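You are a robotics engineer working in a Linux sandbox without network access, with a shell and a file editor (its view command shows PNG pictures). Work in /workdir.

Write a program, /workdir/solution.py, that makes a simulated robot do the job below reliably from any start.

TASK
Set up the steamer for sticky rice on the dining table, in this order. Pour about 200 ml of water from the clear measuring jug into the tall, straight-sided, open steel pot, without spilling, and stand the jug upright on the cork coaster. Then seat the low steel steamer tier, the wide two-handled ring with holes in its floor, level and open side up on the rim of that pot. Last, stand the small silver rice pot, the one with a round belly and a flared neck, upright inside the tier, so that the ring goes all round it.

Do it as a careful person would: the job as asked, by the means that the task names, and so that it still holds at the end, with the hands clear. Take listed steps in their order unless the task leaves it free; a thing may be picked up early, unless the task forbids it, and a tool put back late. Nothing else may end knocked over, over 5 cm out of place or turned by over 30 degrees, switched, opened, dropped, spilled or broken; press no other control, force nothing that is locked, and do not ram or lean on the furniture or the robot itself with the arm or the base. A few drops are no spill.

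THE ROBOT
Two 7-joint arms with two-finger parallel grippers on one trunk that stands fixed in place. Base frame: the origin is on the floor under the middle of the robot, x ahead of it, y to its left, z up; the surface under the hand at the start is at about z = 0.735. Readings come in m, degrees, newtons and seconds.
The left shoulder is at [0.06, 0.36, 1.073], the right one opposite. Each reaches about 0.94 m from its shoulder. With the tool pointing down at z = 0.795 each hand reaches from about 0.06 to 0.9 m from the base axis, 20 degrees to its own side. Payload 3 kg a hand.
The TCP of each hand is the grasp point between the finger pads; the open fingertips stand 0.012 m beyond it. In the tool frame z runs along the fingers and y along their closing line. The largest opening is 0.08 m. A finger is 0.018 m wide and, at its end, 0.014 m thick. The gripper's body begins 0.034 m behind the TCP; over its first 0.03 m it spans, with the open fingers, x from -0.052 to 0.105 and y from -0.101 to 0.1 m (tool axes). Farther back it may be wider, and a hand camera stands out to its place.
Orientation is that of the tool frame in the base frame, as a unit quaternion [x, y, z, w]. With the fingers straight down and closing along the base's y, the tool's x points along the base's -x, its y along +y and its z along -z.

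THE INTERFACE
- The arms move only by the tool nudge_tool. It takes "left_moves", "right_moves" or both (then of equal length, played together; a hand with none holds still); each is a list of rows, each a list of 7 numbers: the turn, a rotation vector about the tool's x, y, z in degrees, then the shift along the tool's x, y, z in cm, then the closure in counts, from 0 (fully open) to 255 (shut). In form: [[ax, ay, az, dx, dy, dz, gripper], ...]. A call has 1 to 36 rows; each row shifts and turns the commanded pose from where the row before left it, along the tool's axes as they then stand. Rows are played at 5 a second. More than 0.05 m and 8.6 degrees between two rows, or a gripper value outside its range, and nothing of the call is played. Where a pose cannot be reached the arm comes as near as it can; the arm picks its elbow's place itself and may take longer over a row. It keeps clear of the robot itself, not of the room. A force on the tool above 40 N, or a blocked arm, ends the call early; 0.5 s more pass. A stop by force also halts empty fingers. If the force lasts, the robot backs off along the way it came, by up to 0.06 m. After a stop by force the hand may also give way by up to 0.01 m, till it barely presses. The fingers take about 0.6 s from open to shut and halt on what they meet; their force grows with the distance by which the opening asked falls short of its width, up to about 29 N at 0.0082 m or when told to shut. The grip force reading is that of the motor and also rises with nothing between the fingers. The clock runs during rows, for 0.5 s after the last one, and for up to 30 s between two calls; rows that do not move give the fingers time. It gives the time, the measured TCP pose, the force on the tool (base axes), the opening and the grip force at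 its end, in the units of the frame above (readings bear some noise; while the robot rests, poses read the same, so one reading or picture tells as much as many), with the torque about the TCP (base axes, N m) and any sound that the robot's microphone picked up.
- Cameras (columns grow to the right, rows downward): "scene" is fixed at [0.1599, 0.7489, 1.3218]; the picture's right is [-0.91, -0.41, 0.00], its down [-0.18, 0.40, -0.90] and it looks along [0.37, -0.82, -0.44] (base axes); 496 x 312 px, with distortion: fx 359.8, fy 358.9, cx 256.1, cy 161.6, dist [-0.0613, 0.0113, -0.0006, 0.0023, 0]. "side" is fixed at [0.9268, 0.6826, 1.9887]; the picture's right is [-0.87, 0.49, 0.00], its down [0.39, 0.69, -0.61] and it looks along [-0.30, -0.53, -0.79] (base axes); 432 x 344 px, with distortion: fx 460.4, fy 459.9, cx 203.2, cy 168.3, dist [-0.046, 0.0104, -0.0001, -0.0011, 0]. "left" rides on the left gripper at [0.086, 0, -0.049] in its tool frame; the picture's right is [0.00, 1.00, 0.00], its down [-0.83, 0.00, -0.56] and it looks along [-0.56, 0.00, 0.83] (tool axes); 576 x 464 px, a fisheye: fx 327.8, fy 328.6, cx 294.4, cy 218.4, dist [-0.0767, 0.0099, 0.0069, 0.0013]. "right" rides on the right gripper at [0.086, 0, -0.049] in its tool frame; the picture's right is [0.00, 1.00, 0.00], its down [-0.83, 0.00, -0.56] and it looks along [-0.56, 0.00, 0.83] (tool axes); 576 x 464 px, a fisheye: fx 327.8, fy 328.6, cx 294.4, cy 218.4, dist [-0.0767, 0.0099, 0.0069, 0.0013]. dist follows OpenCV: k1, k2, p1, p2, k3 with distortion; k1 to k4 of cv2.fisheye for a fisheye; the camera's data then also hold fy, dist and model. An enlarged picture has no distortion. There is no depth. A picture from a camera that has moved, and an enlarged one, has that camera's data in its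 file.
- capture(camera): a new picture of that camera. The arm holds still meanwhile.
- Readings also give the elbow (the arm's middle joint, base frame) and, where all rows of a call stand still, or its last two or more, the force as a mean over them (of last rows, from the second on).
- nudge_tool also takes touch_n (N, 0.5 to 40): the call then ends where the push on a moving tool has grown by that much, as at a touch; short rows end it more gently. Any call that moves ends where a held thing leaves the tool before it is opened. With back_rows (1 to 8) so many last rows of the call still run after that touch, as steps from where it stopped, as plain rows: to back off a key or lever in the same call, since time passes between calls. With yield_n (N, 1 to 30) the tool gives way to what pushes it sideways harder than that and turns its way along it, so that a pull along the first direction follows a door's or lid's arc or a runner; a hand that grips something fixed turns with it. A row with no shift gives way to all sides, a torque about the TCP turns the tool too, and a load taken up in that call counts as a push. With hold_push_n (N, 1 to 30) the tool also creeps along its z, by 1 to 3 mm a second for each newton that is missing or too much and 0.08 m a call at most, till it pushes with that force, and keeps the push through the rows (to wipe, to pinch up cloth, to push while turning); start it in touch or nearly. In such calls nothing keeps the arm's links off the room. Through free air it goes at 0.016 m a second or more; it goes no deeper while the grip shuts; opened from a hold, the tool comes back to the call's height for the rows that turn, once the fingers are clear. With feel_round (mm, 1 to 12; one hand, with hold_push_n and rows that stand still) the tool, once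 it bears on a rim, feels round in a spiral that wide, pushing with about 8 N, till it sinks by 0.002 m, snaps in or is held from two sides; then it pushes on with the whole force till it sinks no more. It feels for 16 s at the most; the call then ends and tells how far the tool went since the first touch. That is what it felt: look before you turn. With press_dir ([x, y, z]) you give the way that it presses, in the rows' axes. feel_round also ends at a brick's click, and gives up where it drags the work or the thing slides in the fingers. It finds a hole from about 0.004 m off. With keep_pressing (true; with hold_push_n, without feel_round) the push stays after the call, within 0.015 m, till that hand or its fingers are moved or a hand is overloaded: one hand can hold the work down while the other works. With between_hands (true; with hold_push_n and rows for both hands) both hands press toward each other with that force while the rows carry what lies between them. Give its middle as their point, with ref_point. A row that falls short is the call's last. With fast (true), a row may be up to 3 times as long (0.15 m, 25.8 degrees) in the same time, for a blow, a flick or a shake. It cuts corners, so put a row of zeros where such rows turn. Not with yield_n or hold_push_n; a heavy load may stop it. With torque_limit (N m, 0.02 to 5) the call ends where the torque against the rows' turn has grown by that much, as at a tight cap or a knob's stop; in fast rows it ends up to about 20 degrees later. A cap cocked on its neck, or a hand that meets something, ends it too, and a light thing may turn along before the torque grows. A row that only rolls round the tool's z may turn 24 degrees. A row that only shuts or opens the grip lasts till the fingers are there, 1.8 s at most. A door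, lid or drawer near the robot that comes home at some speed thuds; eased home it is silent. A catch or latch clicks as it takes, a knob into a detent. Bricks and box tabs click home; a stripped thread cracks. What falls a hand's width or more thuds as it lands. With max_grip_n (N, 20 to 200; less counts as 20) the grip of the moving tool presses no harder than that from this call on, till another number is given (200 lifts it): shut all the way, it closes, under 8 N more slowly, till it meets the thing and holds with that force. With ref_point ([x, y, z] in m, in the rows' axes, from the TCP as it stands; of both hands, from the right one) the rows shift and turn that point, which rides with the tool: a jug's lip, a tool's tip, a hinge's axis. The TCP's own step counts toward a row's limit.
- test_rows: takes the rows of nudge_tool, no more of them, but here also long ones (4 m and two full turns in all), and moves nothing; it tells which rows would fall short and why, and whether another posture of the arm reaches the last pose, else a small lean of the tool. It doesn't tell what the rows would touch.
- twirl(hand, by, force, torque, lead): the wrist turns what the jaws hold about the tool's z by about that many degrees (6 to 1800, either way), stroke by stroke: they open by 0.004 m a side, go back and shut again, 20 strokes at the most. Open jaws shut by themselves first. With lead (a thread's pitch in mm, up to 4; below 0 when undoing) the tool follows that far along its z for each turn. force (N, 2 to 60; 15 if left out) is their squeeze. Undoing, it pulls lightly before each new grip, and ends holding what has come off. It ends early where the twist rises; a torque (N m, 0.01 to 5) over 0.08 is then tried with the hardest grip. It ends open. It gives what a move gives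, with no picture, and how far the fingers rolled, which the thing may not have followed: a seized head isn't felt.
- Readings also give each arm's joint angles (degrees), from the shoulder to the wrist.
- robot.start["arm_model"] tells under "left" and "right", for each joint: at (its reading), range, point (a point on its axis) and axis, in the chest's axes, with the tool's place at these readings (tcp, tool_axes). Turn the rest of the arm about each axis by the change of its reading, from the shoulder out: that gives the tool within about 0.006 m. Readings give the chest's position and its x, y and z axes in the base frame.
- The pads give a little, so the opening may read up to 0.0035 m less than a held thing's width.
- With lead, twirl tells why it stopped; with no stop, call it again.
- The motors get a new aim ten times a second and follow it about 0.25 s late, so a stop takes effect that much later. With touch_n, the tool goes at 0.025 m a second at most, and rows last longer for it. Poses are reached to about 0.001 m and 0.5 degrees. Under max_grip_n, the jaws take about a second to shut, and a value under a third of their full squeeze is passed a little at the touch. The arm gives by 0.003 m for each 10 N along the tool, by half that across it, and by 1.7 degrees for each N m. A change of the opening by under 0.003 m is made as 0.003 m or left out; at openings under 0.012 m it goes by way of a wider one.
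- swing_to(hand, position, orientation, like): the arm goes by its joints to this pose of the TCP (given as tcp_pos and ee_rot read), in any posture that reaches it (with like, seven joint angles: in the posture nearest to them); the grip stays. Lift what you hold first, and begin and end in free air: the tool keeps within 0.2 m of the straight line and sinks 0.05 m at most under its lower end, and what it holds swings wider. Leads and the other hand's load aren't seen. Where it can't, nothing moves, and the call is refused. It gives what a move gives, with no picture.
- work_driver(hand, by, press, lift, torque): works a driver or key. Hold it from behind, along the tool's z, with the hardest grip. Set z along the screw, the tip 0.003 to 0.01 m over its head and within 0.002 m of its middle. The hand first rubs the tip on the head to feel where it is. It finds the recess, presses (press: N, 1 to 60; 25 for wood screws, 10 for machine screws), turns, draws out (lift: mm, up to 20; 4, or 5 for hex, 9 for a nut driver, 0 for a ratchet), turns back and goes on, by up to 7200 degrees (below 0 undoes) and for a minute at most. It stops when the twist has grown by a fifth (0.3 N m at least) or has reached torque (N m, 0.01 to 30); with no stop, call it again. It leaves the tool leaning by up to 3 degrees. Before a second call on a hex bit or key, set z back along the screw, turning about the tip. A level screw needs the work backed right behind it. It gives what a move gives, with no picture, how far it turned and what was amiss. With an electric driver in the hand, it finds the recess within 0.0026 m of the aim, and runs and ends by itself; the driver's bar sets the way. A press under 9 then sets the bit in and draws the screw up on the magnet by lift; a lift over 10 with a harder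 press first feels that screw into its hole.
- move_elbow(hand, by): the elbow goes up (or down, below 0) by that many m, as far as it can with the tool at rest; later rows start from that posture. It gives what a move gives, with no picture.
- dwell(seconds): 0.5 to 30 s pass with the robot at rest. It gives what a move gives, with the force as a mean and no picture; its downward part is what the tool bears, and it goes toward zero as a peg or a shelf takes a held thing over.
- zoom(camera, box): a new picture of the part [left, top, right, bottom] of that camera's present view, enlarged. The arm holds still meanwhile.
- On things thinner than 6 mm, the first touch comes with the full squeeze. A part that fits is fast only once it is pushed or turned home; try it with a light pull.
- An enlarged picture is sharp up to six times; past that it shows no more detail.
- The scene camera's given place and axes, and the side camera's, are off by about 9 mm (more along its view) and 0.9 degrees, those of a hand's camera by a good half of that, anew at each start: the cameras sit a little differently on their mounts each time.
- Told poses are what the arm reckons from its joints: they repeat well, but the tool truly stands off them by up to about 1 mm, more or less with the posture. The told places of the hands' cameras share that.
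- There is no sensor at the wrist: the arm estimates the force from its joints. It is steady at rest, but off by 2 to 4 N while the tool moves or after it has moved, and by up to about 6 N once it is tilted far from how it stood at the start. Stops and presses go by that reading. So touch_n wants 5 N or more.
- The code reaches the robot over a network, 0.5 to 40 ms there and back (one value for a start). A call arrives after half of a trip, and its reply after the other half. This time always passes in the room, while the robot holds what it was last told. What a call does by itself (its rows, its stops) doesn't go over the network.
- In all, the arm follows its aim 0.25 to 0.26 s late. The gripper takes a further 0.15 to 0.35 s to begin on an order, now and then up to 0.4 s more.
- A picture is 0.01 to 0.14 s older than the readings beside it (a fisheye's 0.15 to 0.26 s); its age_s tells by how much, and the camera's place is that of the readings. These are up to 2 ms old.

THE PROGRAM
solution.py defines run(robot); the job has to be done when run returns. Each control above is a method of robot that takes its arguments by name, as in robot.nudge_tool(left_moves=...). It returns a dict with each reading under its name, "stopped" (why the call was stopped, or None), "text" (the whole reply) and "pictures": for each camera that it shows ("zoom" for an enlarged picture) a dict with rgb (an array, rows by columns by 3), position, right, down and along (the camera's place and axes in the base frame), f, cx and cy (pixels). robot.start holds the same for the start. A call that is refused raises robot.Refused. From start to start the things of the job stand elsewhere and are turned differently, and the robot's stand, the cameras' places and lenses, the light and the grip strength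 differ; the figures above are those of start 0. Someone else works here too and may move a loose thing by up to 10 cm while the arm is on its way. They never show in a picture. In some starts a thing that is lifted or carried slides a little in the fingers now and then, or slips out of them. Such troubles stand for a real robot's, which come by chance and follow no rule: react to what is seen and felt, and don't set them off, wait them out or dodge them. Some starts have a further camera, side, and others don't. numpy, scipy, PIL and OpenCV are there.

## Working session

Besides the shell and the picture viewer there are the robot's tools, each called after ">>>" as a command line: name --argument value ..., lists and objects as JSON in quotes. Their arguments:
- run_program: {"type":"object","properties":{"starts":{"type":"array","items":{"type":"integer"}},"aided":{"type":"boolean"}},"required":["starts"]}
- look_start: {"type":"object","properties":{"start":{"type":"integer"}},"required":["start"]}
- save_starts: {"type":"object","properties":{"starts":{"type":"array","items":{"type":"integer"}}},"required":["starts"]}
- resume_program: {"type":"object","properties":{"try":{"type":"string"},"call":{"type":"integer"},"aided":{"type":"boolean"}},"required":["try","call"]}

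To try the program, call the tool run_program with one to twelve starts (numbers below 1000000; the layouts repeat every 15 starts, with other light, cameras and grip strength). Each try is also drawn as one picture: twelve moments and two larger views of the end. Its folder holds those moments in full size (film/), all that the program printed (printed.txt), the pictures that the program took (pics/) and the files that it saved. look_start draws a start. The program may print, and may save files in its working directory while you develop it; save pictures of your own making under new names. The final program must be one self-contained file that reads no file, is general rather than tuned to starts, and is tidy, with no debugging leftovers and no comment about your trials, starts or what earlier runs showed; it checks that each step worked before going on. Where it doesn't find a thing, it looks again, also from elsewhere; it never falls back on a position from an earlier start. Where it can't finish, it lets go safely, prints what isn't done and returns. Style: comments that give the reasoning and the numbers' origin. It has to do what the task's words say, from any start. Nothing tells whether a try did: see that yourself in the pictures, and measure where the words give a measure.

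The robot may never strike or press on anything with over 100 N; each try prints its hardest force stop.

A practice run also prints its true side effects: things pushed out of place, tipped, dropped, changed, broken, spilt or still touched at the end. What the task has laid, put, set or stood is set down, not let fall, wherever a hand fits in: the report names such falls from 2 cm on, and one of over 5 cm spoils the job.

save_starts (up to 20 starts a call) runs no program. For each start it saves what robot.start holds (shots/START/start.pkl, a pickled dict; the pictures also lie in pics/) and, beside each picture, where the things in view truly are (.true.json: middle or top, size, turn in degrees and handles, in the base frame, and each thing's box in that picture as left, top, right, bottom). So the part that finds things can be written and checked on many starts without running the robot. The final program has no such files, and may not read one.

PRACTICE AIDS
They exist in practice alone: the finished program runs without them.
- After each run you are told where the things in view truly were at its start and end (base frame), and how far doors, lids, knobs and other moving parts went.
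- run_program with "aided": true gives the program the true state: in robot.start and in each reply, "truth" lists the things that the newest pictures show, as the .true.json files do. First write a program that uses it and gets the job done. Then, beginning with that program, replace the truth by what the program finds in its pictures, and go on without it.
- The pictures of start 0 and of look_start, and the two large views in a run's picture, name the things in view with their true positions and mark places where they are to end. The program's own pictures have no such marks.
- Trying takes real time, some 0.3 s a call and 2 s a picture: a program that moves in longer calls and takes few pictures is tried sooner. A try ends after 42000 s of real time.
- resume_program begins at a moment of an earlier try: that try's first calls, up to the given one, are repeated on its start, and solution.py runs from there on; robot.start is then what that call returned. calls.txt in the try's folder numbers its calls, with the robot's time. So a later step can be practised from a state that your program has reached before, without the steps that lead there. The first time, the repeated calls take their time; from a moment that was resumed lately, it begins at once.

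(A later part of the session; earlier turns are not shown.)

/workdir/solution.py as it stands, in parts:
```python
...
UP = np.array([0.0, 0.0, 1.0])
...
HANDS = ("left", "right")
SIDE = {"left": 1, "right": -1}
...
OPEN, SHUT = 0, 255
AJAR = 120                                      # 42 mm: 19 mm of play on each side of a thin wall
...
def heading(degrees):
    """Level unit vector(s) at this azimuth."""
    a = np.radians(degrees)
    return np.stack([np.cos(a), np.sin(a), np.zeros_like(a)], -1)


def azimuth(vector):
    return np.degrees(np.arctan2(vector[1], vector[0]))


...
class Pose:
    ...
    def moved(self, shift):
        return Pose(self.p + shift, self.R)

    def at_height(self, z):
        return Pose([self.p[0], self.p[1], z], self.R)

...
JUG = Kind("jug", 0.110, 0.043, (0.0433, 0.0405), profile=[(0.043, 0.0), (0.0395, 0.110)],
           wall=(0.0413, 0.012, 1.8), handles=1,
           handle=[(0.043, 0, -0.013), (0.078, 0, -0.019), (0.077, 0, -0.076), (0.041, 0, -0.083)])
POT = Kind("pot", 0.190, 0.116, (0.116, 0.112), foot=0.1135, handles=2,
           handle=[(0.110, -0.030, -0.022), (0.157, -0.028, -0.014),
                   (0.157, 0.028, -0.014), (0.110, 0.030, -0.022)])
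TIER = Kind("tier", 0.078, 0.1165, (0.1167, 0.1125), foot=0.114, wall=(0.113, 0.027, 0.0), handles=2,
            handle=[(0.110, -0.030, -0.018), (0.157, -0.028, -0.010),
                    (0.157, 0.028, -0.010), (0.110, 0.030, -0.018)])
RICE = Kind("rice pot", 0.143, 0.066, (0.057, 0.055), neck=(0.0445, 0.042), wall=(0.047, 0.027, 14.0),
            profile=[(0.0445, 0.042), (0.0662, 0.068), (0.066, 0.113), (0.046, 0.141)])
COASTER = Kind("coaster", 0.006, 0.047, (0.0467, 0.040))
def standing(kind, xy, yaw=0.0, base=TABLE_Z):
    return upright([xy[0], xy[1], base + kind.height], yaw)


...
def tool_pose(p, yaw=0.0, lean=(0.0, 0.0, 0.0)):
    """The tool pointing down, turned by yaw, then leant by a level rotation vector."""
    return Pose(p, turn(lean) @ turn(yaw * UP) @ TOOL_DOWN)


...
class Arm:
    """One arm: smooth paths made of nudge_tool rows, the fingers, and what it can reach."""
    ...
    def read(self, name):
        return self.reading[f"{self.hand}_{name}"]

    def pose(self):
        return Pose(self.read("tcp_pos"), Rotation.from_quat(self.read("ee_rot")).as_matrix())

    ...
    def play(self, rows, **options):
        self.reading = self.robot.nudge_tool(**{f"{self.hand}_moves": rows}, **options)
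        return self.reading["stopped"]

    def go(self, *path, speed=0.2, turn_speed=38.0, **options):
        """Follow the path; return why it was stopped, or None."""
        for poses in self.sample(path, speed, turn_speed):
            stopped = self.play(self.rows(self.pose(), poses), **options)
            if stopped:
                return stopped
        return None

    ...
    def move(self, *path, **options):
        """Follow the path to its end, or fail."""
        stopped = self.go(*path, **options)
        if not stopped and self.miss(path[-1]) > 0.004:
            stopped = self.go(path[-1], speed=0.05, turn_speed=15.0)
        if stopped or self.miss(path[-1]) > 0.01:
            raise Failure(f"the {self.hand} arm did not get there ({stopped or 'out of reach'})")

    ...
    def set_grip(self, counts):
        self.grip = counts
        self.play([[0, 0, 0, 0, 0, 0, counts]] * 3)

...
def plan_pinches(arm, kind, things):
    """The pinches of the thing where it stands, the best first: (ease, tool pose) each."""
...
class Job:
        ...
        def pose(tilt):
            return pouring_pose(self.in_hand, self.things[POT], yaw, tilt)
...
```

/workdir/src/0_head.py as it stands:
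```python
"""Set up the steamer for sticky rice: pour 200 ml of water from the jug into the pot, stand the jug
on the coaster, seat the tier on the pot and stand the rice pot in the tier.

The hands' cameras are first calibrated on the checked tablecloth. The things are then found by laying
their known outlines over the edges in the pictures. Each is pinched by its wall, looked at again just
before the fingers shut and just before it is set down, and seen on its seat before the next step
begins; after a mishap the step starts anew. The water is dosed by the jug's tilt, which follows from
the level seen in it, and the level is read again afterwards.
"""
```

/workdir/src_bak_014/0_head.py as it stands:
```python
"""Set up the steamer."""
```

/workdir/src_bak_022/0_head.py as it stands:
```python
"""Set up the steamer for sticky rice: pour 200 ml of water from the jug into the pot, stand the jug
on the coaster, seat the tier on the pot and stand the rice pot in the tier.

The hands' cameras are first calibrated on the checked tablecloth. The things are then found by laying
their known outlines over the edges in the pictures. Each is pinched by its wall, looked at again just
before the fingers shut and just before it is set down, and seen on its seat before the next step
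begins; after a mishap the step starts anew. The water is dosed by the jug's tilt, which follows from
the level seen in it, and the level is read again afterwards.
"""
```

View /workdir/runs/023_start70/film.png

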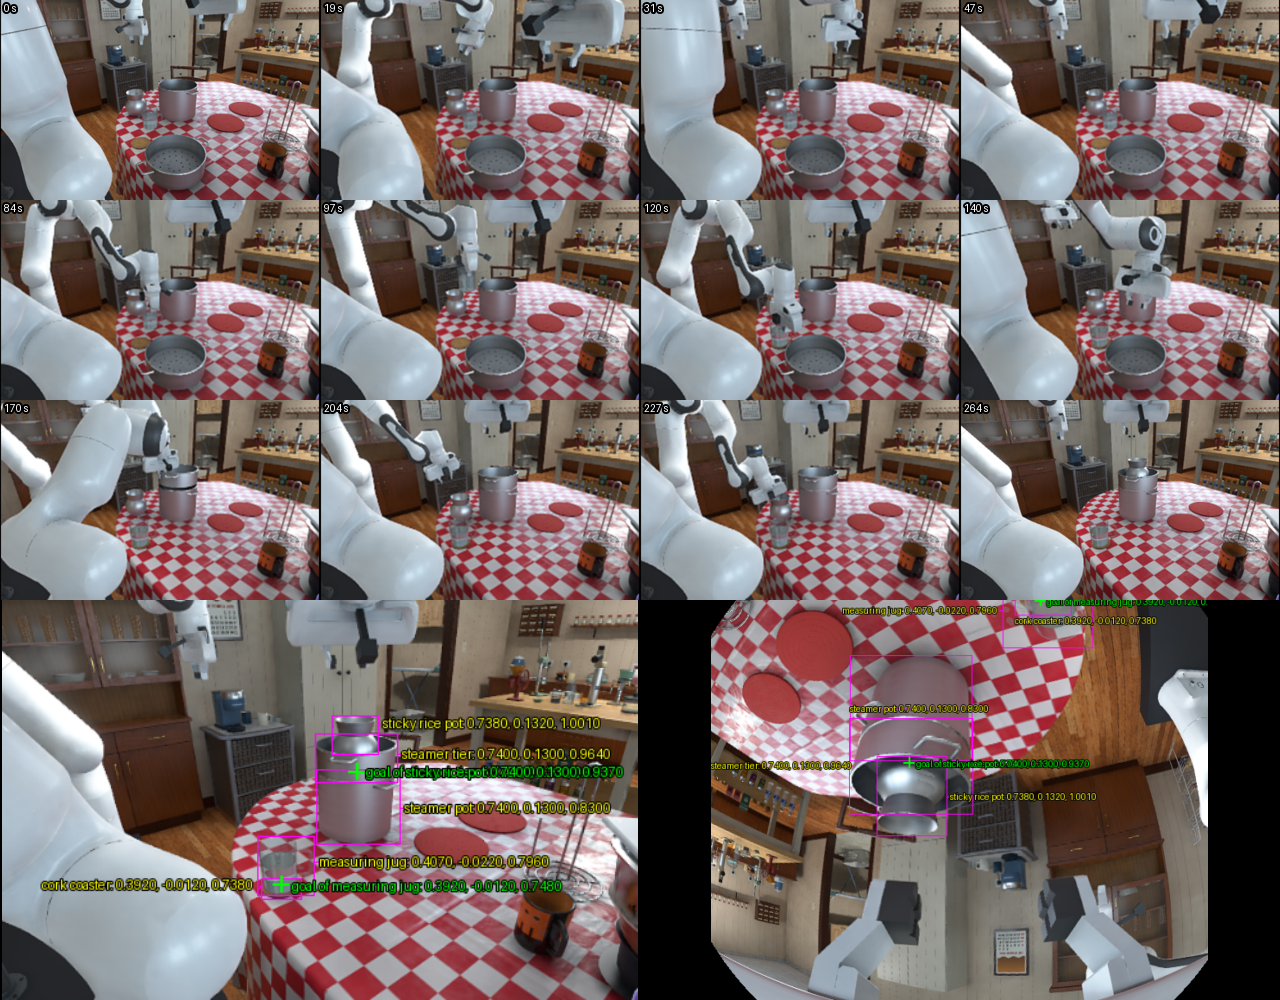

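View /workdir/runs/023_start78/film.png

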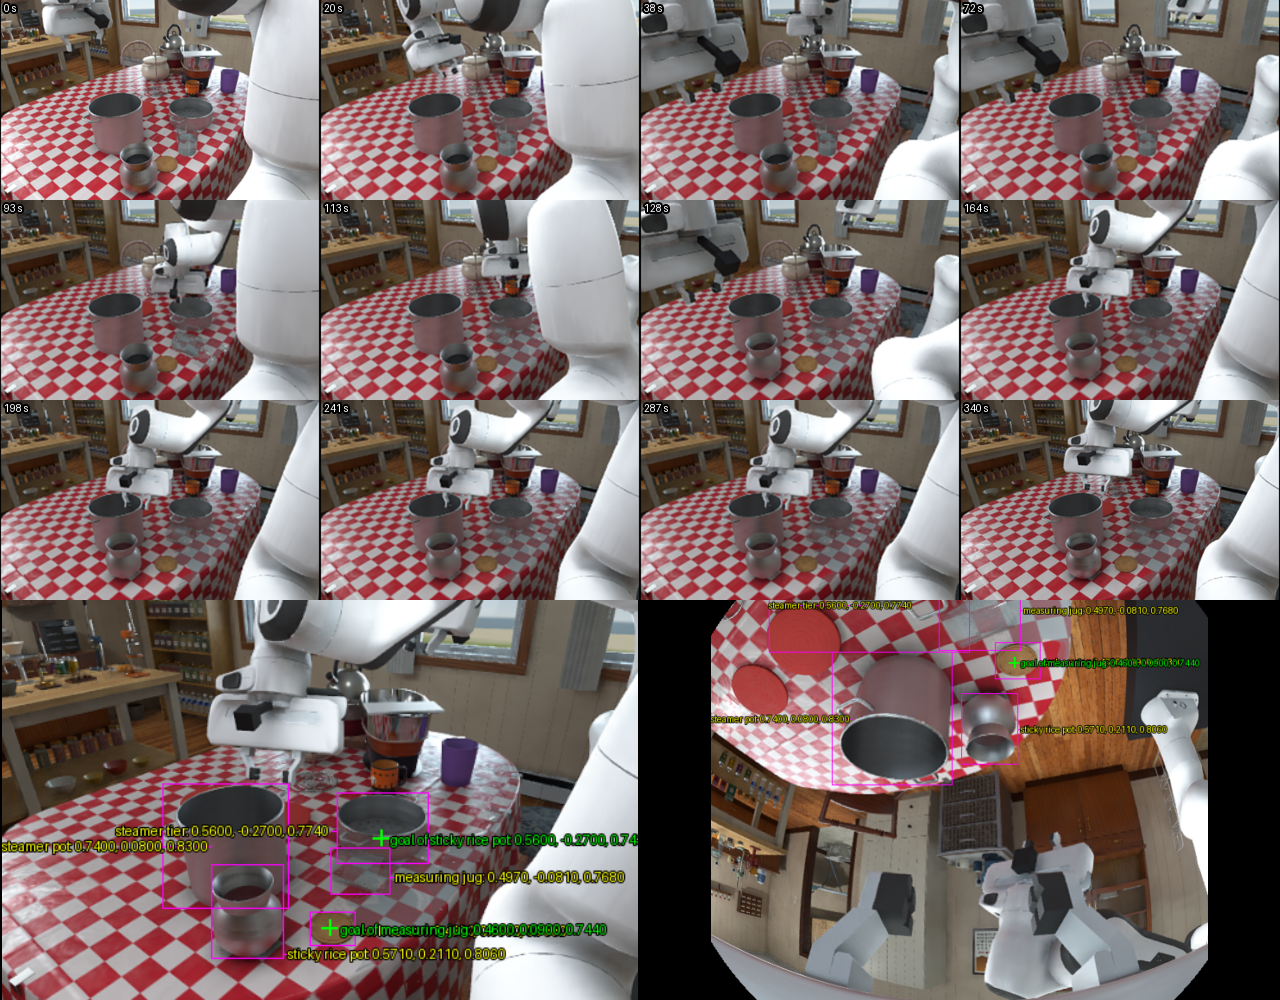

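```bash
cd /workdir && for r in runs/023*; do echo -n "$r: "; sed -n 46,49p $r/timing.txt | awk '{printf "%s %s %s | ", $2,$5,$6}'; echo; done; for r in runs/022* runs/014*; do echo -n "$r: "; sed -n 46,49p $r/timing.txt | awk '{printf "%s %s %s | ", $2,$5,$6}'; echo; done; cat ex10.py; cat runs/021_start3[2-8]/printed.txt | cut -c1-200 | head -70
```

```text
runs/023_start36: nudge_tool dt=3.8 real=6.8 | nudge_tool dt=1.9 real=5.8 | nudge_tool dt=3.7 real=11.5 | dwell dt=1.0 real=2.6 | 
runs/023_start55: nudge_tool dt=1.8 real=101.4 | nudge_tool dt=1.9 real=185.1 | nudge_tool dt=3.7 real=148.1 | dwell dt=1.0 real=5.7 | 
runs/023_start56: nudge_tool dt=2.0 real=30.8 | nudge_tool dt=1.9 real=5.3 | nudge_tool dt=3.7 real=10.4 | dwell dt=1.0 real=3.3 | 
runs/023_start58: nudge_tool dt=1.8 real=3.9 | nudge_tool dt=1.9 real=6.0 | nudge_tool dt=3.7 real=11.0 | dwell dt=1.0 real=4.3 | 
runs/023_start68: nudge_tool dt=1.9 real=3.8 | nudge_tool dt=1.9 real=6.0 | nudge_tool dt=3.7 real=10.9 | dwell dt=1.0 real=3.3 | 
runs/023_start69: nudge_tool dt=2.0 real=4.2 | nudge_tool dt=1.9 real=5.3 | nudge_tool dt=3.8 real=10.6 | dwell dt=1.0 real=2.9 | 
runs/023_start70: nudge_tool dt=2.0 real=82.6 | nudge_tool dt=1.9 real=195.8 | nudge_tool dt=3.7 real=193.0 | dwell dt=1.0 real=4.4 | 
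runs/023_start72: nudge_tool dt=1.9 real=91.9 | nudge_tool dt=2.0 real=126.4 | nudge_tool dt=3.7 real=8.7 | dwell dt=1.0 real=3.6 | 
runs/023_start75: nudge_tool dt=2.1 real=32.0 | nudge_tool dt=1.9 real=6.1 | nudge_tool dt=3.7 real=12.2 | dwell dt=1.1 real=3.1 | 
runs/023_start76: nudge_tool dt=1.8 real=4.4 | nudge_tool dt=1.9 real=7.7 | nudge_tool dt=3.7 real=9.9 | dwell dt=1.0 real=3.1 | 
runs/023_start78: nudge_tool dt=1.8 real=3.5 | nudge_tool dt=2.0 real=32.8 | nudge_tool dt=2.3 real=160.0 | nudge_tool dt=1.6 real=300.6 | 
runs/023_start79: nudge_tool dt=1.9 real=4.6 | nudge_tool dt=2.0 real=5.8 | nudge_tool dt=3.7 real=10.9 | dwell dt=1.0 real=3.1 | 
runs/022_start33: nudge_tool dt=1.8 real=15.7 | nudge_tool dt=1.9 real=4.4 | nudge_tool dt=3.7 real=8.3 | dwell dt=1.0 real=2.5 | 
runs/022_start36: nudge_tool dt=4.0 real=5.7 | nudge_tool dt=1.9 real=4.0 | nudge_tool dt=3.7 real=8.3 | dwell dt=1.0 real=2.1 | 
runs/022_start55: nudge_tool dt=3.9 real=32.3 | nudge_tool dt=1.9 real=8.5 | nudge_tool dt=3.7 real=8.5 | dwell dt=1.0 real=1.9 | 
runs/022_start56: nudge_tool dt=2.0 real=21.7 | nudge_tool dt=1.9 real=25.8 | nudge_tool dt=3.7 real=8.1 | dwell dt=1.0 real=3.0 | 
runs/022_start57: nudge_tool dt=1.8 real=25.2 | nudge_tool dt=1.9 real=54.4 | nudge_tool dt=3.8 real=8.0 | dwell dt=1.0 real=2.8 | 
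runs/022_start58: nudge_tool dt=1.7 real=3.1 | nudge_tool dt=1.9 real=19.2 | nudge_tool dt=1.4 real=20.2 | nudge_tool dt=1.8 real=22.0 | 
runs/022_start59: nudge_tool dt=1.9 real=3.6 | nudge_tool dt=2.0 real=4.1 | nudge_tool dt=3.7 real=8.2 | dwell dt=1.0 real=2.3 | 
runs/022_start61: nudge_tool dt=2.0 real=3.6 | nudge_tool dt=2.0 real=4.2 | nudge_tool dt=3.7 real=8.1 | dwell dt=1.1 real=2.5 | 
runs/022_start62: nudge_tool dt=1.8 real=3.1 | nudge_tool dt=1.9 real=4.9 | nudge_tool dt=3.7 real=8.2 | dwell dt=1.1 real=2.2 | 
runs/022_start64: nudge_tool dt=1.8 real=3.0 | nudge_tool dt=1.9 real=4.4 | nudge_tool dt=3.8 real=7.8 | dwell dt=1.0 real=2.4 | 
runs/022_start65: zoom dt=0.0 real=1.6 | nudge_tool dt=1.8 real=16.2 | nudge_tool dt=1.9 real=4.2 | nudge_tool dt=3.7 real=8.1 | 
runs/022_start67: nudge_tool dt=2.0 real=3.1 | nudge_tool dt=2.0 real=4.2 | nudge_tool dt=3.7 real=7.8 | dwell dt=1.0 real=2.4 | 
runs/014_start30: nudge_tool dt=1.8 real=3.0 | nudge_tool dt=2.0 real=4.5 | nudge_tool dt=3.7 real=8.8 | dwell dt=1.1 real=2.3 | 
runs/014_start31: nudge_tool dt=2.4 real=4.0 | nudge_tool dt=2.0 real=4.5 | nudge_tool dt=3.7 real=8.6 | dwell dt=1.0 real=2.4 | 
runs/014_start32: nudge_tool dt=1.7 real=3.3 | nudge_tool dt=2.0 real=5.0 | nudge_tool dt=3.7 real=9.1 | dwell dt=1.0 real=2.9 | 
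runs/014_start33: nudge_tool dt=1.8 real=25.2 | nudge_tool dt=1.9 real=24.1 | nudge_tool dt=3.7 real=8.1 | dwell dt=1.0 real=2.3 | 
runs/014_start34: nudge_tool dt=4.0 real=5.6 | nudge_tool dt=1.9 real=4.6 | nudge_tool dt=3.7 real=8.9 | dwell dt=1.0 real=2.5 | 
runs/014_start35: nudge_tool dt=1.9 real=3.6 | nudge_tool dt=1.9 real=4.8 | nudge_tool dt=3.7 real=8.7 | dwell dt=1.0 real=2.5 | 
runs/014_start36: nudge_tool dt=3.9 real=6.0 | nudge_tool dt=1.9 real=4.9 | nudge_tool dt=3.8 real=8.8 | dwell dt=1.0 real=2.1 | 
runs/014_start37: nudge_tool dt=2.0 real=10.8 | nudge_tool dt=1.9 real=5.2 | nudge_tool dt=3.7 real=8.7 | dwell dt=1.0 real=2.6 | 
runs/014_start38: nudge_tool dt=2.2 real=10.0 | nudge_tool dt=1.9 real=4.8 | nudge_tool dt=3.7 real=8.6 | dwell dt=1.1 real=2.9 | 
runs/014_start39: zoom dt=0.0 real=0.9 | nudge_tool dt=4.0 real=5.9 | nudge_tool dt=1.9 real=4.5 | nudge_tool dt=3.7 real=9.4 | 
runs/014_start40: nudge_tool dt=3.9 real=6.4 | nudge_tool dt=1.9 real=4.4 | nudge_tool dt=3.7 real=9.2 | dwell dt=1.0 real=1.9 | 
runs/014_start41: nudge_tool dt=2.0 real=10.8 | nudge_tool dt=1.9 real=5.3 | nudge_tool dt=3.8 real=9.3 | dwell dt=1.0 real=2.6 | 

NAMES={JUG:'measuring jug',POT:'steamer pot',TIER:'steamer tier',RICE:'sticky rice pot',COASTER:'cork coaster'}
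RICE.wall=(0.047,0.027,14.0); TIER.wall=(0.113,0.027,0.0)
def run(robot):
    arms={h:Arm(robot,h) for h in HANDS}
    th={t['name']:t for t in robot.start['truth']}
    def truth(kind):
        for cam in ('scene','right','left'):
            got={t['name']:t for t in robot.capture(camera=cam).get('truth') or []}; th.update(got)
            if NAMES[kind] in got: return got[NAMES[kind]]
    def world(): return {k:standing(k,np.array(th[n]['centre'])-(0.022*heading(th[n]['yaw']) if k is JUG else 0),th[n]['yaw']) for k,n in NAMES.items() if n in th}
    for h,a in arms.items(): a.grip=AJAR; a.move(tool_pose([0.42,0.45*SIDE[h],1.2]))
    out={RICE:[],TIER:[]}
    try:
      for kind,a,n in ((RICE,arms['left'],8),(TIER,arms['right'],4)):
        for k in range(n):
            t=truth(kind)
            if not t or t.get('tilt',0)>10 or t['centre'][2]<0.76: out[kind].append('DOWN %s'%(t and t['centre'])); break
            tool=plan_pinches(a,kind,world())[0][1]; c0=t['centre'][2]
            if k==0: a.move(tool.at_height(1.05))
            a.move(tool.moved(0.045*UP))
            if np.linalg.norm(np.subtract(truth(kind)['centre'],t['centre']))>0.01:
                a.move(a.pose().at_height(1.05)); tool=plan_pinches(a,kind,world())[0][1]; a.move(tool.at_height(1.05),tool.moved(0.045*UP))
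            s0=a.go(tool,speed=0.025,touch_n=12); a.set_grip(SHUT)
            tool=a.pose(); H=0.28 if kind is RICE else 0.2
            s=a.go(tool.moved(0.02*UP),speed=0.03) or a.go(tool.moved(H*UP),speed=0.08)
            t=truth(kind)
            if s or t['centre'][2]<c0+0.1: out[kind].append('LOST@%.0f'%(1000*(a.pose().p[2]-tool.p[2])))
            else:
                out[kind].append('%.0f/%d%s'%(1000*(c0+a.pose().p[2]-tool.p[2]-t['centre'][2]),t.get('tilt',0),'!' if s0 else ''))
                a.go(tool.moved(0.035*UP),speed=0.15); a.go(tool.moved(-0.005*UP),speed=0.025,touch_n=8)
            a.set_grip(AJAR); a.move(a.pose().moved(0.06*UP),speed=0.08)
        a.move(a.pose().at_height(1.1),tool_pose([0.42,0.45*SIDE[a.hand],1.2]))
    except Failure as e: print(e)
    print('rice',*out[RICE],'| tier',*out[TIER])
rice -1/1 -0/0 -1/0 -1/1 11/1 -1/1 -0/0 -1/0 | tier 2/2 2/1 1/1 2/1
rice -1/0 -1/1 -0/0 -0/0 0/0 -1/0 -1/0 -1/0 | tier 8/2 9/2 3/2 LOST@63
rice -0/0 -1/0 -2/1 -1/1 -1/1 -1/0 -1/1 -0/0 | tier 2/1 2/1 2/1 11/0
rice -0/1 -1/1 -1/1 -1/1 -1/0 -1/1 0/1 5/1 | tier 3/2 2/2 4/2 3/2
rice -0/1 17/3 -1/1 -0/0 -1/1 -1/0 10/0 -1/1 | tier 2/1 2/1 2/1 2/1
```

```bash
cd /workdir && for r in runs/018* runs/021*; do echo -n "$r "; head -c 300 $r/printed.txt | head -3; done; cat runs/0{19,20}*/printed.txt | cut -c1-200 | head -60; grep -h -E "held (jug)" runs/0{11,12,13,14,22,23}*/log.txt | grep -v "depth 1[0-9]" | cut -c1-200
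```

```text
runs/018_start1 grip t 10.1 z 0.8637 open 0.0047 gf 36.8 Fz 0.8  ([0.501, 0.288, 0.807], 1)
lifted t 16.5 z 1.1437 open 0.0047 gf 36.8 Fz -2.3  ([0.5, 0.289, 1.087], 1)
carried t 22.7 z 1.1437 open 0.0047 gf 37.3 Fz -3.0  ([0.501, 0.288, 1.087], 1)
runs/018_start32 grip t 10.2 z 0.8631 open 0.0059 gf 22.8 Fz 7.3  ([0.486, 0.334, 0.807], 0)
lifted t 16.6 z 1.1429 open 0.0056 gf 22.9 Fz -2.7  ([0.485, 0.333, 1.086], 1)
carried t 22.9 z 1.1433 open 0.0056 gf 23.0 Fz -1.8  ([0.485, 0.333, 1.086], 1)
runs/018_start33 grip t 10.8 z 0.8619 open 0.0041 gf 22.1 Fz 3.4  ([0.476, 0.232, 0.807], 0)
lifted t 17.2 z 1.1425 open 0.0031 gf 21.5 Fz -2.2  ([0.474, 0.232, 1.086], 2)
carried t 23.5 z 1.1421 open 0.0031 gf 22.2 Fz -2.3  ([0.475, 0.232, 1.086], 2)
runs/018_start34 grip t 10.3 z 0.8626 open 0.0 gf 24.8 Fz 1.4  ([0.596, 0.243, 0.806], 0)
lifted t 16.8 z 1.1436 open 0.0 gf 24.2 Fz -0.6  ([0.596, 0.243, 0.806], 0)
  end t 20.9 z 1.2036 open 0.042 gf 0.1 Fz -1.3  ([0.596, 0.243, 0.806], 0)
runs/018_start36 grip t 10.1 z 0.8637 open 0.0054 gf 22.3 Fz 2.1  ([0.595, 0.336, 0.807], 1)
lifted t 16.6 z 1.1445 open 0.0047 gf 21.6 Fz -2.9  ([0.595, 0.338, 1.086], 2)
carried t 22.8 z 1.1435 open 0.0047 gf 22.5 Fz -2.3  ([0.596, 0.337, 1.085], 2)
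runs/018_start38 grip t 10.5 z 0.8631 open 0.005 gf 36.1 Fz 2.0  ([0.517, 0.322, 0.807], 1)
lifted t 17.0 z 1.1433 open 0.005 gf 36.0 Fz -2.4  ([0.516, 0.322, 1.087], 1)
carried t 23.2 z 1.1429 open 0.005 gf 36.2 Fz -1.6  ([0.518, 0.322, 1.087], 1)
runs/018_start42 grip t 10.6 z 0.8629 open 0.0047 gf 39.4 Fz 2.0  ([0.536, 0.258, 0.807], 0)
lifted t 17.1 z 1.1429 open 0.0047 gf 39.1 Fz -1.5  ([0.534, 0.258, 1.086], 1)
carried t 23.4 z 1.1427 open 0.0047 gf 38.9 Fz -1.5  ([0.536, 0.259, 1.086], 1)
runs/018_start43 grip t 10.4 z 0.8631 open 0.0029 gf 27.1 Fz 3.6  ([0.476, 0.336, 0.807], 0)
lifted t 16.9 z 1.1434 open 0.0029 gf 27.3 Fz -2.9  ([0.474, 0.336, 1.087], 1)
carried t 23.3 z 1.143 open 0.0029 gf 26.8 Fz -2.5  ([0.476, 0.336, 1.086], 1)
runs/018_start44 grip t 10.4 z 0.8629 open 0.0044 gf 40.0 Fz 3.3  ([0.535, 0.258, 0.807], 1)
lifted t 16.9 z 1.143 open 0.0037 gf 40.4 Fz -2.4  ([0.535, 0.258, 1.086], 3)
carried t 23.0 z 1.1432 open 0.0037 gf 39.8 Fz -1.6  ([0.535, 0.259, 1.086], 2)
runs/018_start45 grip t 10.3 z 0.8633 open 0.0055 gf 34.9 Fz 7.1  ([0.517, 0.313, 0.807], 1)
lifted t 16.7 z 1.1434 open 0.0055 gf 35.1 Fz -3.2  ([0.516, 0.313, 1.086], 1)
carried t 22.9 z 1.1432 open 0.0055 gf 35.5 Fz -2.5  ([0.517, 0.314, 1.086], 2)
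runs/018_start46 grip t 10.4 z 0.8618 open 0.0 gf 16.0 Fz 2.1  ([0.575, 0.297, 0.806], 0)
lifted t 17.0 z 1.1416 open 0.0 gf 15.8 Fz -1.9  ([0.575, 0.297, 0.806], 0)
  end t 20.9 z 1.2016 open 0.0418 gf 0.1 Fz -0.8  ([0.575, 0.297, 0.806], 0)
runs/018_start47 grip t 10.3 z 0.8629 open 0.0057 gf 44.1 Fz 8.5  ([0.486, 0.333, 0.807], 1)
lifted t 16.7 z 1.1428 open 0.0056 gf 44.7 Fz -2.9  ([0.485, 0.334, 1.086], 1)
carried t 23.0 z 1.1438 open 0.0056 gf 44.0 Fz -1.5  ([0.486, 0.335, 1.087], 1)
runs/021_start1 rice 6/1 -1/1 -0/1 8/1 -1/1 -0/0 -0/1 -1/1 | tier 1/1 10/0 0/1 2/1
runs/021_start32 rice -1/1 -0/0 -1/0 -1/1 11/1 -1/1 -0/0 -1/0 | tier 2/2 2/1 1/1 2/1
runs/021_start33 rice -1/0 -1/1 -0/0 -0/0 0/0 -1/0 -1/0 -1/0 | tier 8/2 9/2 3/2 LOST@63
runs/021_start34 rice -0/0 -1/0 -2/1 -1/1 -1/1 -1/0 -1/1 -0/0 | tier 2/1 2/1 2/1 11/0
runs/021_start36 rice -0/1 -1/1 -1/1 -1/1 -1/0 -1/1 0/1 5/1 | tier 3/2 2/2 4/2 3/2
runs/021_start38 rice -0/1 17/3 -1/1 -0/0 -1/1 -1/0 10/0 -1/1 | tier 2/1 2/1 2/1 2/1
runs/021_start48 rice 0/0 -1/0 -0/0 -1/0 -1/0 -1/1 -0/1 -1/1 | tier 4/2 7/2 16/2 2/2
runs/021_start49 rice 14/1 -0/1 -1/0 -1/0 -0/1 -1/0 -1/0 -1/1 | tier 3/2 4/2 LOST@75 3/2
runs/021_start50 rice -1/0 -0/0 6/0 -1/0 13/0 -0/0 -1/0 -0/0 | tier 4/2 3/2 3/2 4/2
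runs/021_start51 rice 6/2 -0/0 -1/1 -1/1 -1/0 9/1 -1/1 -1/1 | tier 1/1 1/1 2/1 1/1
runs/021_start52 rice 0/2 -0/0 -0/1 -0/1 -1/1 -0/0 -1/1 -1/0 | tier 1/1 1/1 12/2 1/1
runs/021_start53 rice -1/1 -1/0 -0/0 -1/1 -1/0 -2/1 -0/0 -1/1 | tier 2/1 2/1 2/1 1/1
grip t 199.0 z 0.8513 open 0.0043 gf 22.1 Fz 1.5  ([0.479, 0.229, 0.807], 0)
lifted t 205.5 z 1.1317 open 0.0029 gf 21.9 Fz -1.6  ([0.482, 0.227, 1.072], 4)
carried t 211.6 z 1.1314 open 0.0029 gf 22.5 Fz -1.7  ([0.482, 0.226, 1.072], 4)
  end t 221.7 z 0.9282 open 0.0419 gf 0.1 Fz -0.6  ([0.481, 0.223, 0.806], 0)
lifted t 236.1 z 1.1325 open 0.0029 gf 21.8 Fz -0.6  ([0.483, 0.225, 1.083], 1)
carried t 242.1 z 1.1311 open 0.0029 gf 22.0 Fz -1.7  ([0.482, 0.224, 1.082], 1)
  end t 252.5 z 0.9163 open 0.0419 gf 0.0 Fz -0.3  ([0.483, 0.225, 0.806], 0)
grip t 205.0 z 0.8514 open 0.0054 gf 22.0 Fz 0.6  ([0.598, 0.337, 0.807], 1)
lifted t 211.5 z 1.1315 open 0.005 gf 22.5 Fz -3.8  ([0.6, 0.339, 1.075], 2)
carried t 217.7 z 1.1317 open 0.005 gf 21.4 Fz -2.7  ([0.602, 0.339, 1.076], 2)
  end t 228.0 z 0.9227 open 0.0421 gf 0.0 Fz -1.1  ([0.601, 0.337, 0.806], 0)
lifted t 242.1 z 1.1325 open 0.0029 gf 22.0 Fz -3.8  ([0.602, 0.335, 1.072], 4)
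carried t 248.3 z 1.1298 open 0.0029 gf 22.2 Fz -2.4  ([0.603, 0.335, 1.069], 4)
  end t 258.2 z 0.9287 open 0.0418 gf 0.0 Fz -1.5  ([0.603, 0.336, 0.806], 0)
[114 #60 r278]   held jug L16 a0.39 [0.4, 0.38] axis [ 1.6 -0.3] r 40.3 depth 9.3 x -5.5 open 0.005 err [ 0.8 -0.  -1. ] yaw +5 tilt 1/3.1
[120 #64 r298]   held jug L18 a0.32 [0.4, 0.28] axis [ 2.7 -0.1] r 39.3 depth 9.4 x -8.4 open 0.005 err [-0.  -0.4 -0.4] yaw +7 tilt 3/1.2
[96 #51 r237]   held jug L12 a0.43 [0.47, 0.4] axis [-1.9  4.7] r 40.9 depth -6.1 x 4.4 open 0.005 err [1.5 3.3 2.2] yaw +1 tilt 3/3.1
[100 #55 r251]   held jug L13 a0.43 [0.48, 0.39] axis [-1.8  5. ] r 40.8 depth -6.1 x 4.4 open 0.005 err [1.7 3.3 2. ] yaw +1 tilt 3/3.3
[112 #62 r258]   held jug L15 a0.52 [0.53, 0.52] axis [-1.3  1.1] r 41.5 depth 7.4 x 2.9 open 0.005 err [ 0.8 -1.5 -0.3] yaw +4 tilt 1/1.8
[118 #66 r275]   held jug L17 a0.42 [0.48, 0.38] axis [-0.6  1.4] r 42.2 depth 6.8 x 1.4 open 0.0043 err [ 1.8 -1.8 -0.2] yaw +10 tilt 1/0.7
[94 #51 r239]   held jug L12 a0.51 [0.53, 0.5] axis [-0.5  1. ] r 41.4 depth 9.5 x 3.9 open 0.004 err [ 1.2  1.4 -1.2] yaw +3 tilt 1/1.2
[98 #55 r251]   held jug L13 a0.53 [0.52, 0.53] axis [-0.8  0.9] r 41.9 depth 9.5 x 3.8 open 0.004 err [ 0.9  0.8 -1.1] yaw +3 tilt 1/1.3
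[106 #62 r272]   held jug L15 a0.51 [0.42, 0.6] axis [-0.5  2.6] r 41.9 depth 9.4 x 4.4 open 0.0031 err [ 2.2 -0.9 -1.7] yaw +5 tilt 2/1.7
[112 #66 r290]   held jug L17 a0.42 [0.45, 0.4] axis [-1.   1.5] r 41.3 depth 9.2 x 1.4 open 0.0031 err [ 0.4 -3.4 -0.8] yaw +9 tilt 0/1.1
[119 #66 r252]   held jug L18 a0.46 [0.56, 0.41] axis [-0.4  2. ] r 40.9 depth 9.5 x 3.7 open 0.0045 err [-1.6 -3.6  0.4] yaw +3 tilt 2/2.2
[99 #55 r221]   held jug L13 a0.53 [0.53, 0.53] axis [-0.3  0.9] r 42.0 depth 9.9 x 2.0 open 0.0052 err [ 0.7 -0.7 -0.9] yaw -0 tilt 0/1.2
[104 #55 r218]   held jug L14 a0.29 [0.47, 0.21] axis [-0.5 -0.7] r 41.2 depth 9.6 x -0.5 open 0.0047 err [-5.7  2.2  0. ] yaw +6 tilt 0/2.8
[100 #51 r232]   held jug L13 a0.45 [0.57, 0.3] axis [-0.6  2.3] r 41.2 depth 7.8 x -0.1 open 0.005 err [-5.5 -0.3 -0.1] yaw +7 tilt 1/1.0
[105 #55 r250]   held jug L14 a0.46 [0.58, 0.32] axis [-0.7  2.4] r 41.0 depth 8.0 x 0.1 open 0.005 err [-5.5 -0.6  0.1] yaw +7 tilt 1/1.1
[113 #62 r282]   held jug L16 a0.37 [0.45, 0.27] axis [-0.5  2.1] r 40.9 depth 7.7 x 1.8 open 0.0032 err [-6.8 -3.   2.3] yaw +13 tilt 1/0.8
[120 #66 r306]   held jug L18 a0.36 [0.61, 0.0] axis [-0.7  2.5] r 41.3 depth 5.3 x 1.8 open 0.0032 err [-5.8 -2.6 -1.2] yaw +14 tilt 1/0.7
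[111 #62 r281]   held jug L15 a0.41 [0.42, 0.39] axis [ 0.1 -1.4] r 40.6 depth 2.6 x -1.4 open 0.0051 err [ 2.3  6.  -4.5] yaw +9 tilt 2/5.1
[118 #66 r308]   held jug L17 a0.42 [0.49, 0.3] axis [-1.1  1.3] r 40.1 depth 7.4 x 3.0 open 0.0051 err [ 3.4 -0.6 -3.2] yaw +4 tilt 4/2.8grep: runs/012*/log.txt: No such file or directory
```

```bash
cd /workdir && sed -n 44,50p runs/023_start78/calls.txt; cat > ex11.py <<'E'
import time
def run(robot):
    a=Arm(robot,'left'); a.grip=SHUT; z0=a.pose().p[2]
    def show(tag):
        r=robot.capture(camera='right'); t=[t for t in r.get('truth') or [] if 'jug' in t['name']]
        print(tag,'t %.1f dz %.1f open %.4f gf %.1f F'%(r['t'],1000*(a.pose().p[2]-z0),r['left_opening'],r['left_gripper_force']),r['left_wrist_force'],[(q['centre'],q['tilt'],q['yaw'],q['foot_top_z']) for q in t],flush=True)
    show('shut'); print(a.pose().p, azimuth(a.pose().R[:,1]))
    tool=a.pose(); t0=time.time()
    s=a.go(tool.moved(0.02*UP),speed=0.03); show('2cm %s %.0f'%(s,time.time()-t0)); robot.capture(camera='left')
    for h in (0.05,0.08,0.11,0.14,0.17,0.2):
        t0=time.time(); s=a.go(tool.moved(h*UP),speed=0.08); show('%.2f %s %.0f'%(h,s,time.time()-t0))
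        if s: break
E
cat src/0_head.py src/[a-d]_*.py ex11.py > solution.py
```

```text
44 86.4 s capture
45 86.5 s zoom
46 88.2 s nudge_tool
47 90.2 s nudge_tool
48 92.5 s nudge_tool
49 94.1 s nudge_tool
50 96.4 s nudge_tool
```

>>> resume_program --try "023_start78" --call 46 --aided true

```text
start 78: the program crashed; ended at 88 s after 1 calls; force stops 0; side effects: water jug is still touched; picture: runs/024_start78/film.png
truly, at the start (base frame, m): measuring jug middle [0.454, -0.035, 0.79], turned -15.0 degrees; steamer pot middle [0.74, 0.08, 0.83], turned 90.0 degrees; cork coaster middle [0.46, 0.09, 0.738], turned 90.0 degrees; steamer tier middle [0.56, -0.27, 0.774], turned 90.0 degrees; sticky rice pot middle [0.479, 0.227, 0.806], turned 99.0 degrees
truly, at the end (base frame, m): measuring jug middle [0.454, -0.034, 0.79], turned -19.0 degrees; steamer pot middle [0.74, 0.08, 0.83], turned 90.0 degrees; cork coaster middle [0.46, 0.09, 0.738], turned 90.0 degrees; steamer tier middle [0.56, -0.27, 0.774], turned 90.0 degrees; sticky rice pot middle [0.479, 0.227, 0.806], turned 99.0 degrees; round trivet middle [0.872, -0.189, 0.739], turned 90.0 degrees
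Traceback (most recent call last):
  File "solution.py", line 743, in run
    show('shut'); print(a.pose().p, azimuth(a.pose().R[:,1]))
    ~~~~^^^^^^^^
  File "solution.py", line 742, in show
    print(tag,'t %.1f dz %.1f open %.4f gf %.1f F'%(r['t'],1000*(a.pose().p[2]-z0),r['left_opening'],r['left_gripper_force']),r['left_wrist_force'],[(q['centre'],q['tilt'],q['yaw'],q['foot_top_z']) for q in t],flush=True)
                                                    ~^^^^^
KeyError: 't'
```

```bash
cd /workdir && sed -i "s/t=\[t for t in r.get('truth') or \[\] if 'jug' in t\['name'\]\]/t=[t for t in r.get('truth') or [] if 'jug' in t['name']]; r=a.reading/" ex11.py && cat src/0_head.py src/[a-d]_*.py ex11.py > solution.py
```

```text
(no output)
```

>>> resume_program --try "023_start78" --call 46 --aided true

```text
start 78: the program ran to its end; ended at 100 s after 16 calls; force stops 0; side effects: water jug is still touched; picture: runs/025_start78/film.png
truly, at the start (base frame, m): measuring jug middle [0.454, -0.035, 0.79], turned -15.0 degrees; steamer pot middle [0.74, 0.08, 0.83], turned 90.0 degrees; cork coaster middle [0.46, 0.09, 0.738], turned 90.0 degrees; steamer tier middle [0.56, -0.27, 0.774], turned 90.0 degrees; sticky rice pot middle [0.479, 0.227, 0.806], turned 99.0 degrees
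truly, at the end (base frame, m): measuring jug middle [0.454, -0.034, 0.991], turned -19.0 degrees; steamer pot middle [0.74, 0.08, 0.83], turned 90.0 degrees; cork coaster middle [0.46, 0.09, 0.738], turned 90.0 degrees; steamer tier middle [0.56, -0.27, 0.774], turned 90.0 degrees; sticky rice pot middle [0.479, 0.227, 0.806], turned 99.0 degrees
shut t 88.2 dz 0.0 open 0.0052 gf 19.6 F [1.9, -2.4, 1.8] [([0.454, -0.034, 0.79], 0, -19.0, [0.735, 0.846])]
[ 0.4733 -0.0111  0.8328] 25.004988702525754
2cm None 4 t 90.2 dz 20.2 open 0.0052 gf 20.1 F [0.7, 1.2, -4.1] [([0.454, -0.034, 0.81], 1, -19.0, [0.754, 0.866])]
0.05 None 3 t 91.8 dz 49.5 open 0.0052 gf 20.4 F [0.5, -0.6, -6.8] [([0.454, -0.033, 0.84], 0, -19.0, [0.784, 0.895])]
0.08 None 3 t 93.3 dz 80.2 open 0.0052 gf 20.1 F [0.2, 0.4, -5.2] [([0.454, -0.034, 0.87], 0, -19.0, [0.815, 0.926])]
0.11 None 3 t 94.9 dz 110.0 open 0.0052 gf 20.0 F [-0.6, -0.3, -4.3] [([0.454, -0.034, 0.9], 1, -19.0, [0.844, 0.956])]
0.14 None 3 t 96.5 dz 140.2 open 0.0052 gf 20.8 F [1.2, 1.0, -5.2] [([0.454, -0.034, 0.93], 1, -19.0, [0.874, 0.986])]
0.17 None 3 t 98.0 dz 169.8 open 0.0052 gf 20.1 F [0.1, 0.0, -6.4] [([0.454, -0.034, 0.96], 0, -19.0, [0.904, 1.015])]
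0.20 None 3 t 99.6 dz 200.6 open 0.0052 gf 19.8 F [0.2, 1.5, -6.4] [([0.454, -0.034, 0.991], 0, -19.0, [0.935, 1.046])]
```

```bash
cd /workdir && cat > ex12.py <<'E'
import time
NAMES={JUG:'measuring jug',POT:'steamer pot',TIER:'steamer tier',RICE:'sticky rice pot',COASTER:'cork coaster'}
JUG.wall=(0.0408,0.027,1.8)
def run(robot):
    T0=time.time()
    arms={h:Arm(robot,h) for h in HANDS}
    th={t['name']:t for t in robot.start['truth']}
    def truth(kind):
        for cam in ('left','scene','right'):
            got={t['name']:t for t in robot.capture(camera=cam).get('truth') or []}; th.update(got)
            if NAMES[kind] in got: return got[NAMES[kind]]
    def world(): return {k:standing(k,np.array(th[n]['centre'])-(0.022*heading(th[n]['yaw']) if k is JUG else 0),th[n]['yaw']) for k,n in NAMES.items() if n in th}
    for h,a in arms.items(): a.grip=AJAR; a.move(tool_pose([0.42,0.45*SIDE[h],1.2]))
    out=[]; a=arms['left']; kind=JUG
    try:
        for k in range(10):
            if time.time()-T0>1500: break
            t=truth(kind)
            if not t or t.get('tilt',0)>10 or t['centre'][2]<0.76: out.append('DOWN %s'%(t and t['centre'])); break
            tool=plan_pinches(a,kind,world())[0][1]; c0=t['centre'][2]
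            if k==0: a.move(tool.at_height(1.05))
            a.move(tool.moved(0.045*UP))
            if np.linalg.norm(np.subtract(truth(kind)['centre'],t['centre']))>0.01:
                a.move(a.pose().at_height(1.05)); tool=plan_pinches(a,kind,world())[0][1]; a.move(tool.at_height(1.05),tool.moved(0.045*UP))
            off=0.003*(1 if k%4<2 else -1)
            s0=a.go(tool.moved(off*tool.R[:,1]),speed=0.025,touch_n=12)
            t0=time.time(); ts=a.reading['t']
            if k%2==0: s1=a.play([[0,0,0,0,0,0,g] for g in (189,200,211,222,233,244,255,255,255)],max_grip_n=200); how='R'
            else: s1=a.play([[0,0,0,0,0,0,255]]*3,max_grip_n=100); how='M'
            a.grip=SHUT; dt=time.time()-t0; ts=a.reading['t']-ts; gf=a.read('gripper_force'); op=a.read('opening')
            tool=a.pose(); H=0.2; t0=time.time()
            s=a.go(tool.moved(0.02*UP),speed=0.03) or a.go(tool.moved(H*UP),speed=0.08); dl=time.time()-t0
            t=truth(kind); tag='%s%+.0f t%.1f r%.0f/%.0f gf%.0f o%.1f%s: '%(how,off*1000,ts,dt,dl,gf,1000*op,' STOP' if s1 else '')
            if s or t['centre'][2]<c0+0.1: out.append(tag+'LOST@%.0f'%(1000*(a.pose().p[2]-tool.p[2]))); break
            else:
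                out.append(tag+'%.0f/%d%s'%(1000*(c0+a.pose().p[2]-tool.p[2]-t['centre'][2]),t.get('tilt',0),'!' if s0 else ''))
                slid=c0+a.pose().p[2]-tool.p[2]-t['centre'][2]
                a.go(tool.moved((0.01+slid)*UP),speed=0.1); a.go(tool.moved((slid-0.005)*UP),speed=0.012,touch_n=8)
            a.set_grip(AJAR); a.move(a.pose().moved(0.06*UP),speed=0.08)
    except Failure as e: print(e)
    print(*out,sep='\n')
E
cat src/0_head.py src/[a-d]_*.py ex12.py > solution.py
```

```text
(no output)
```

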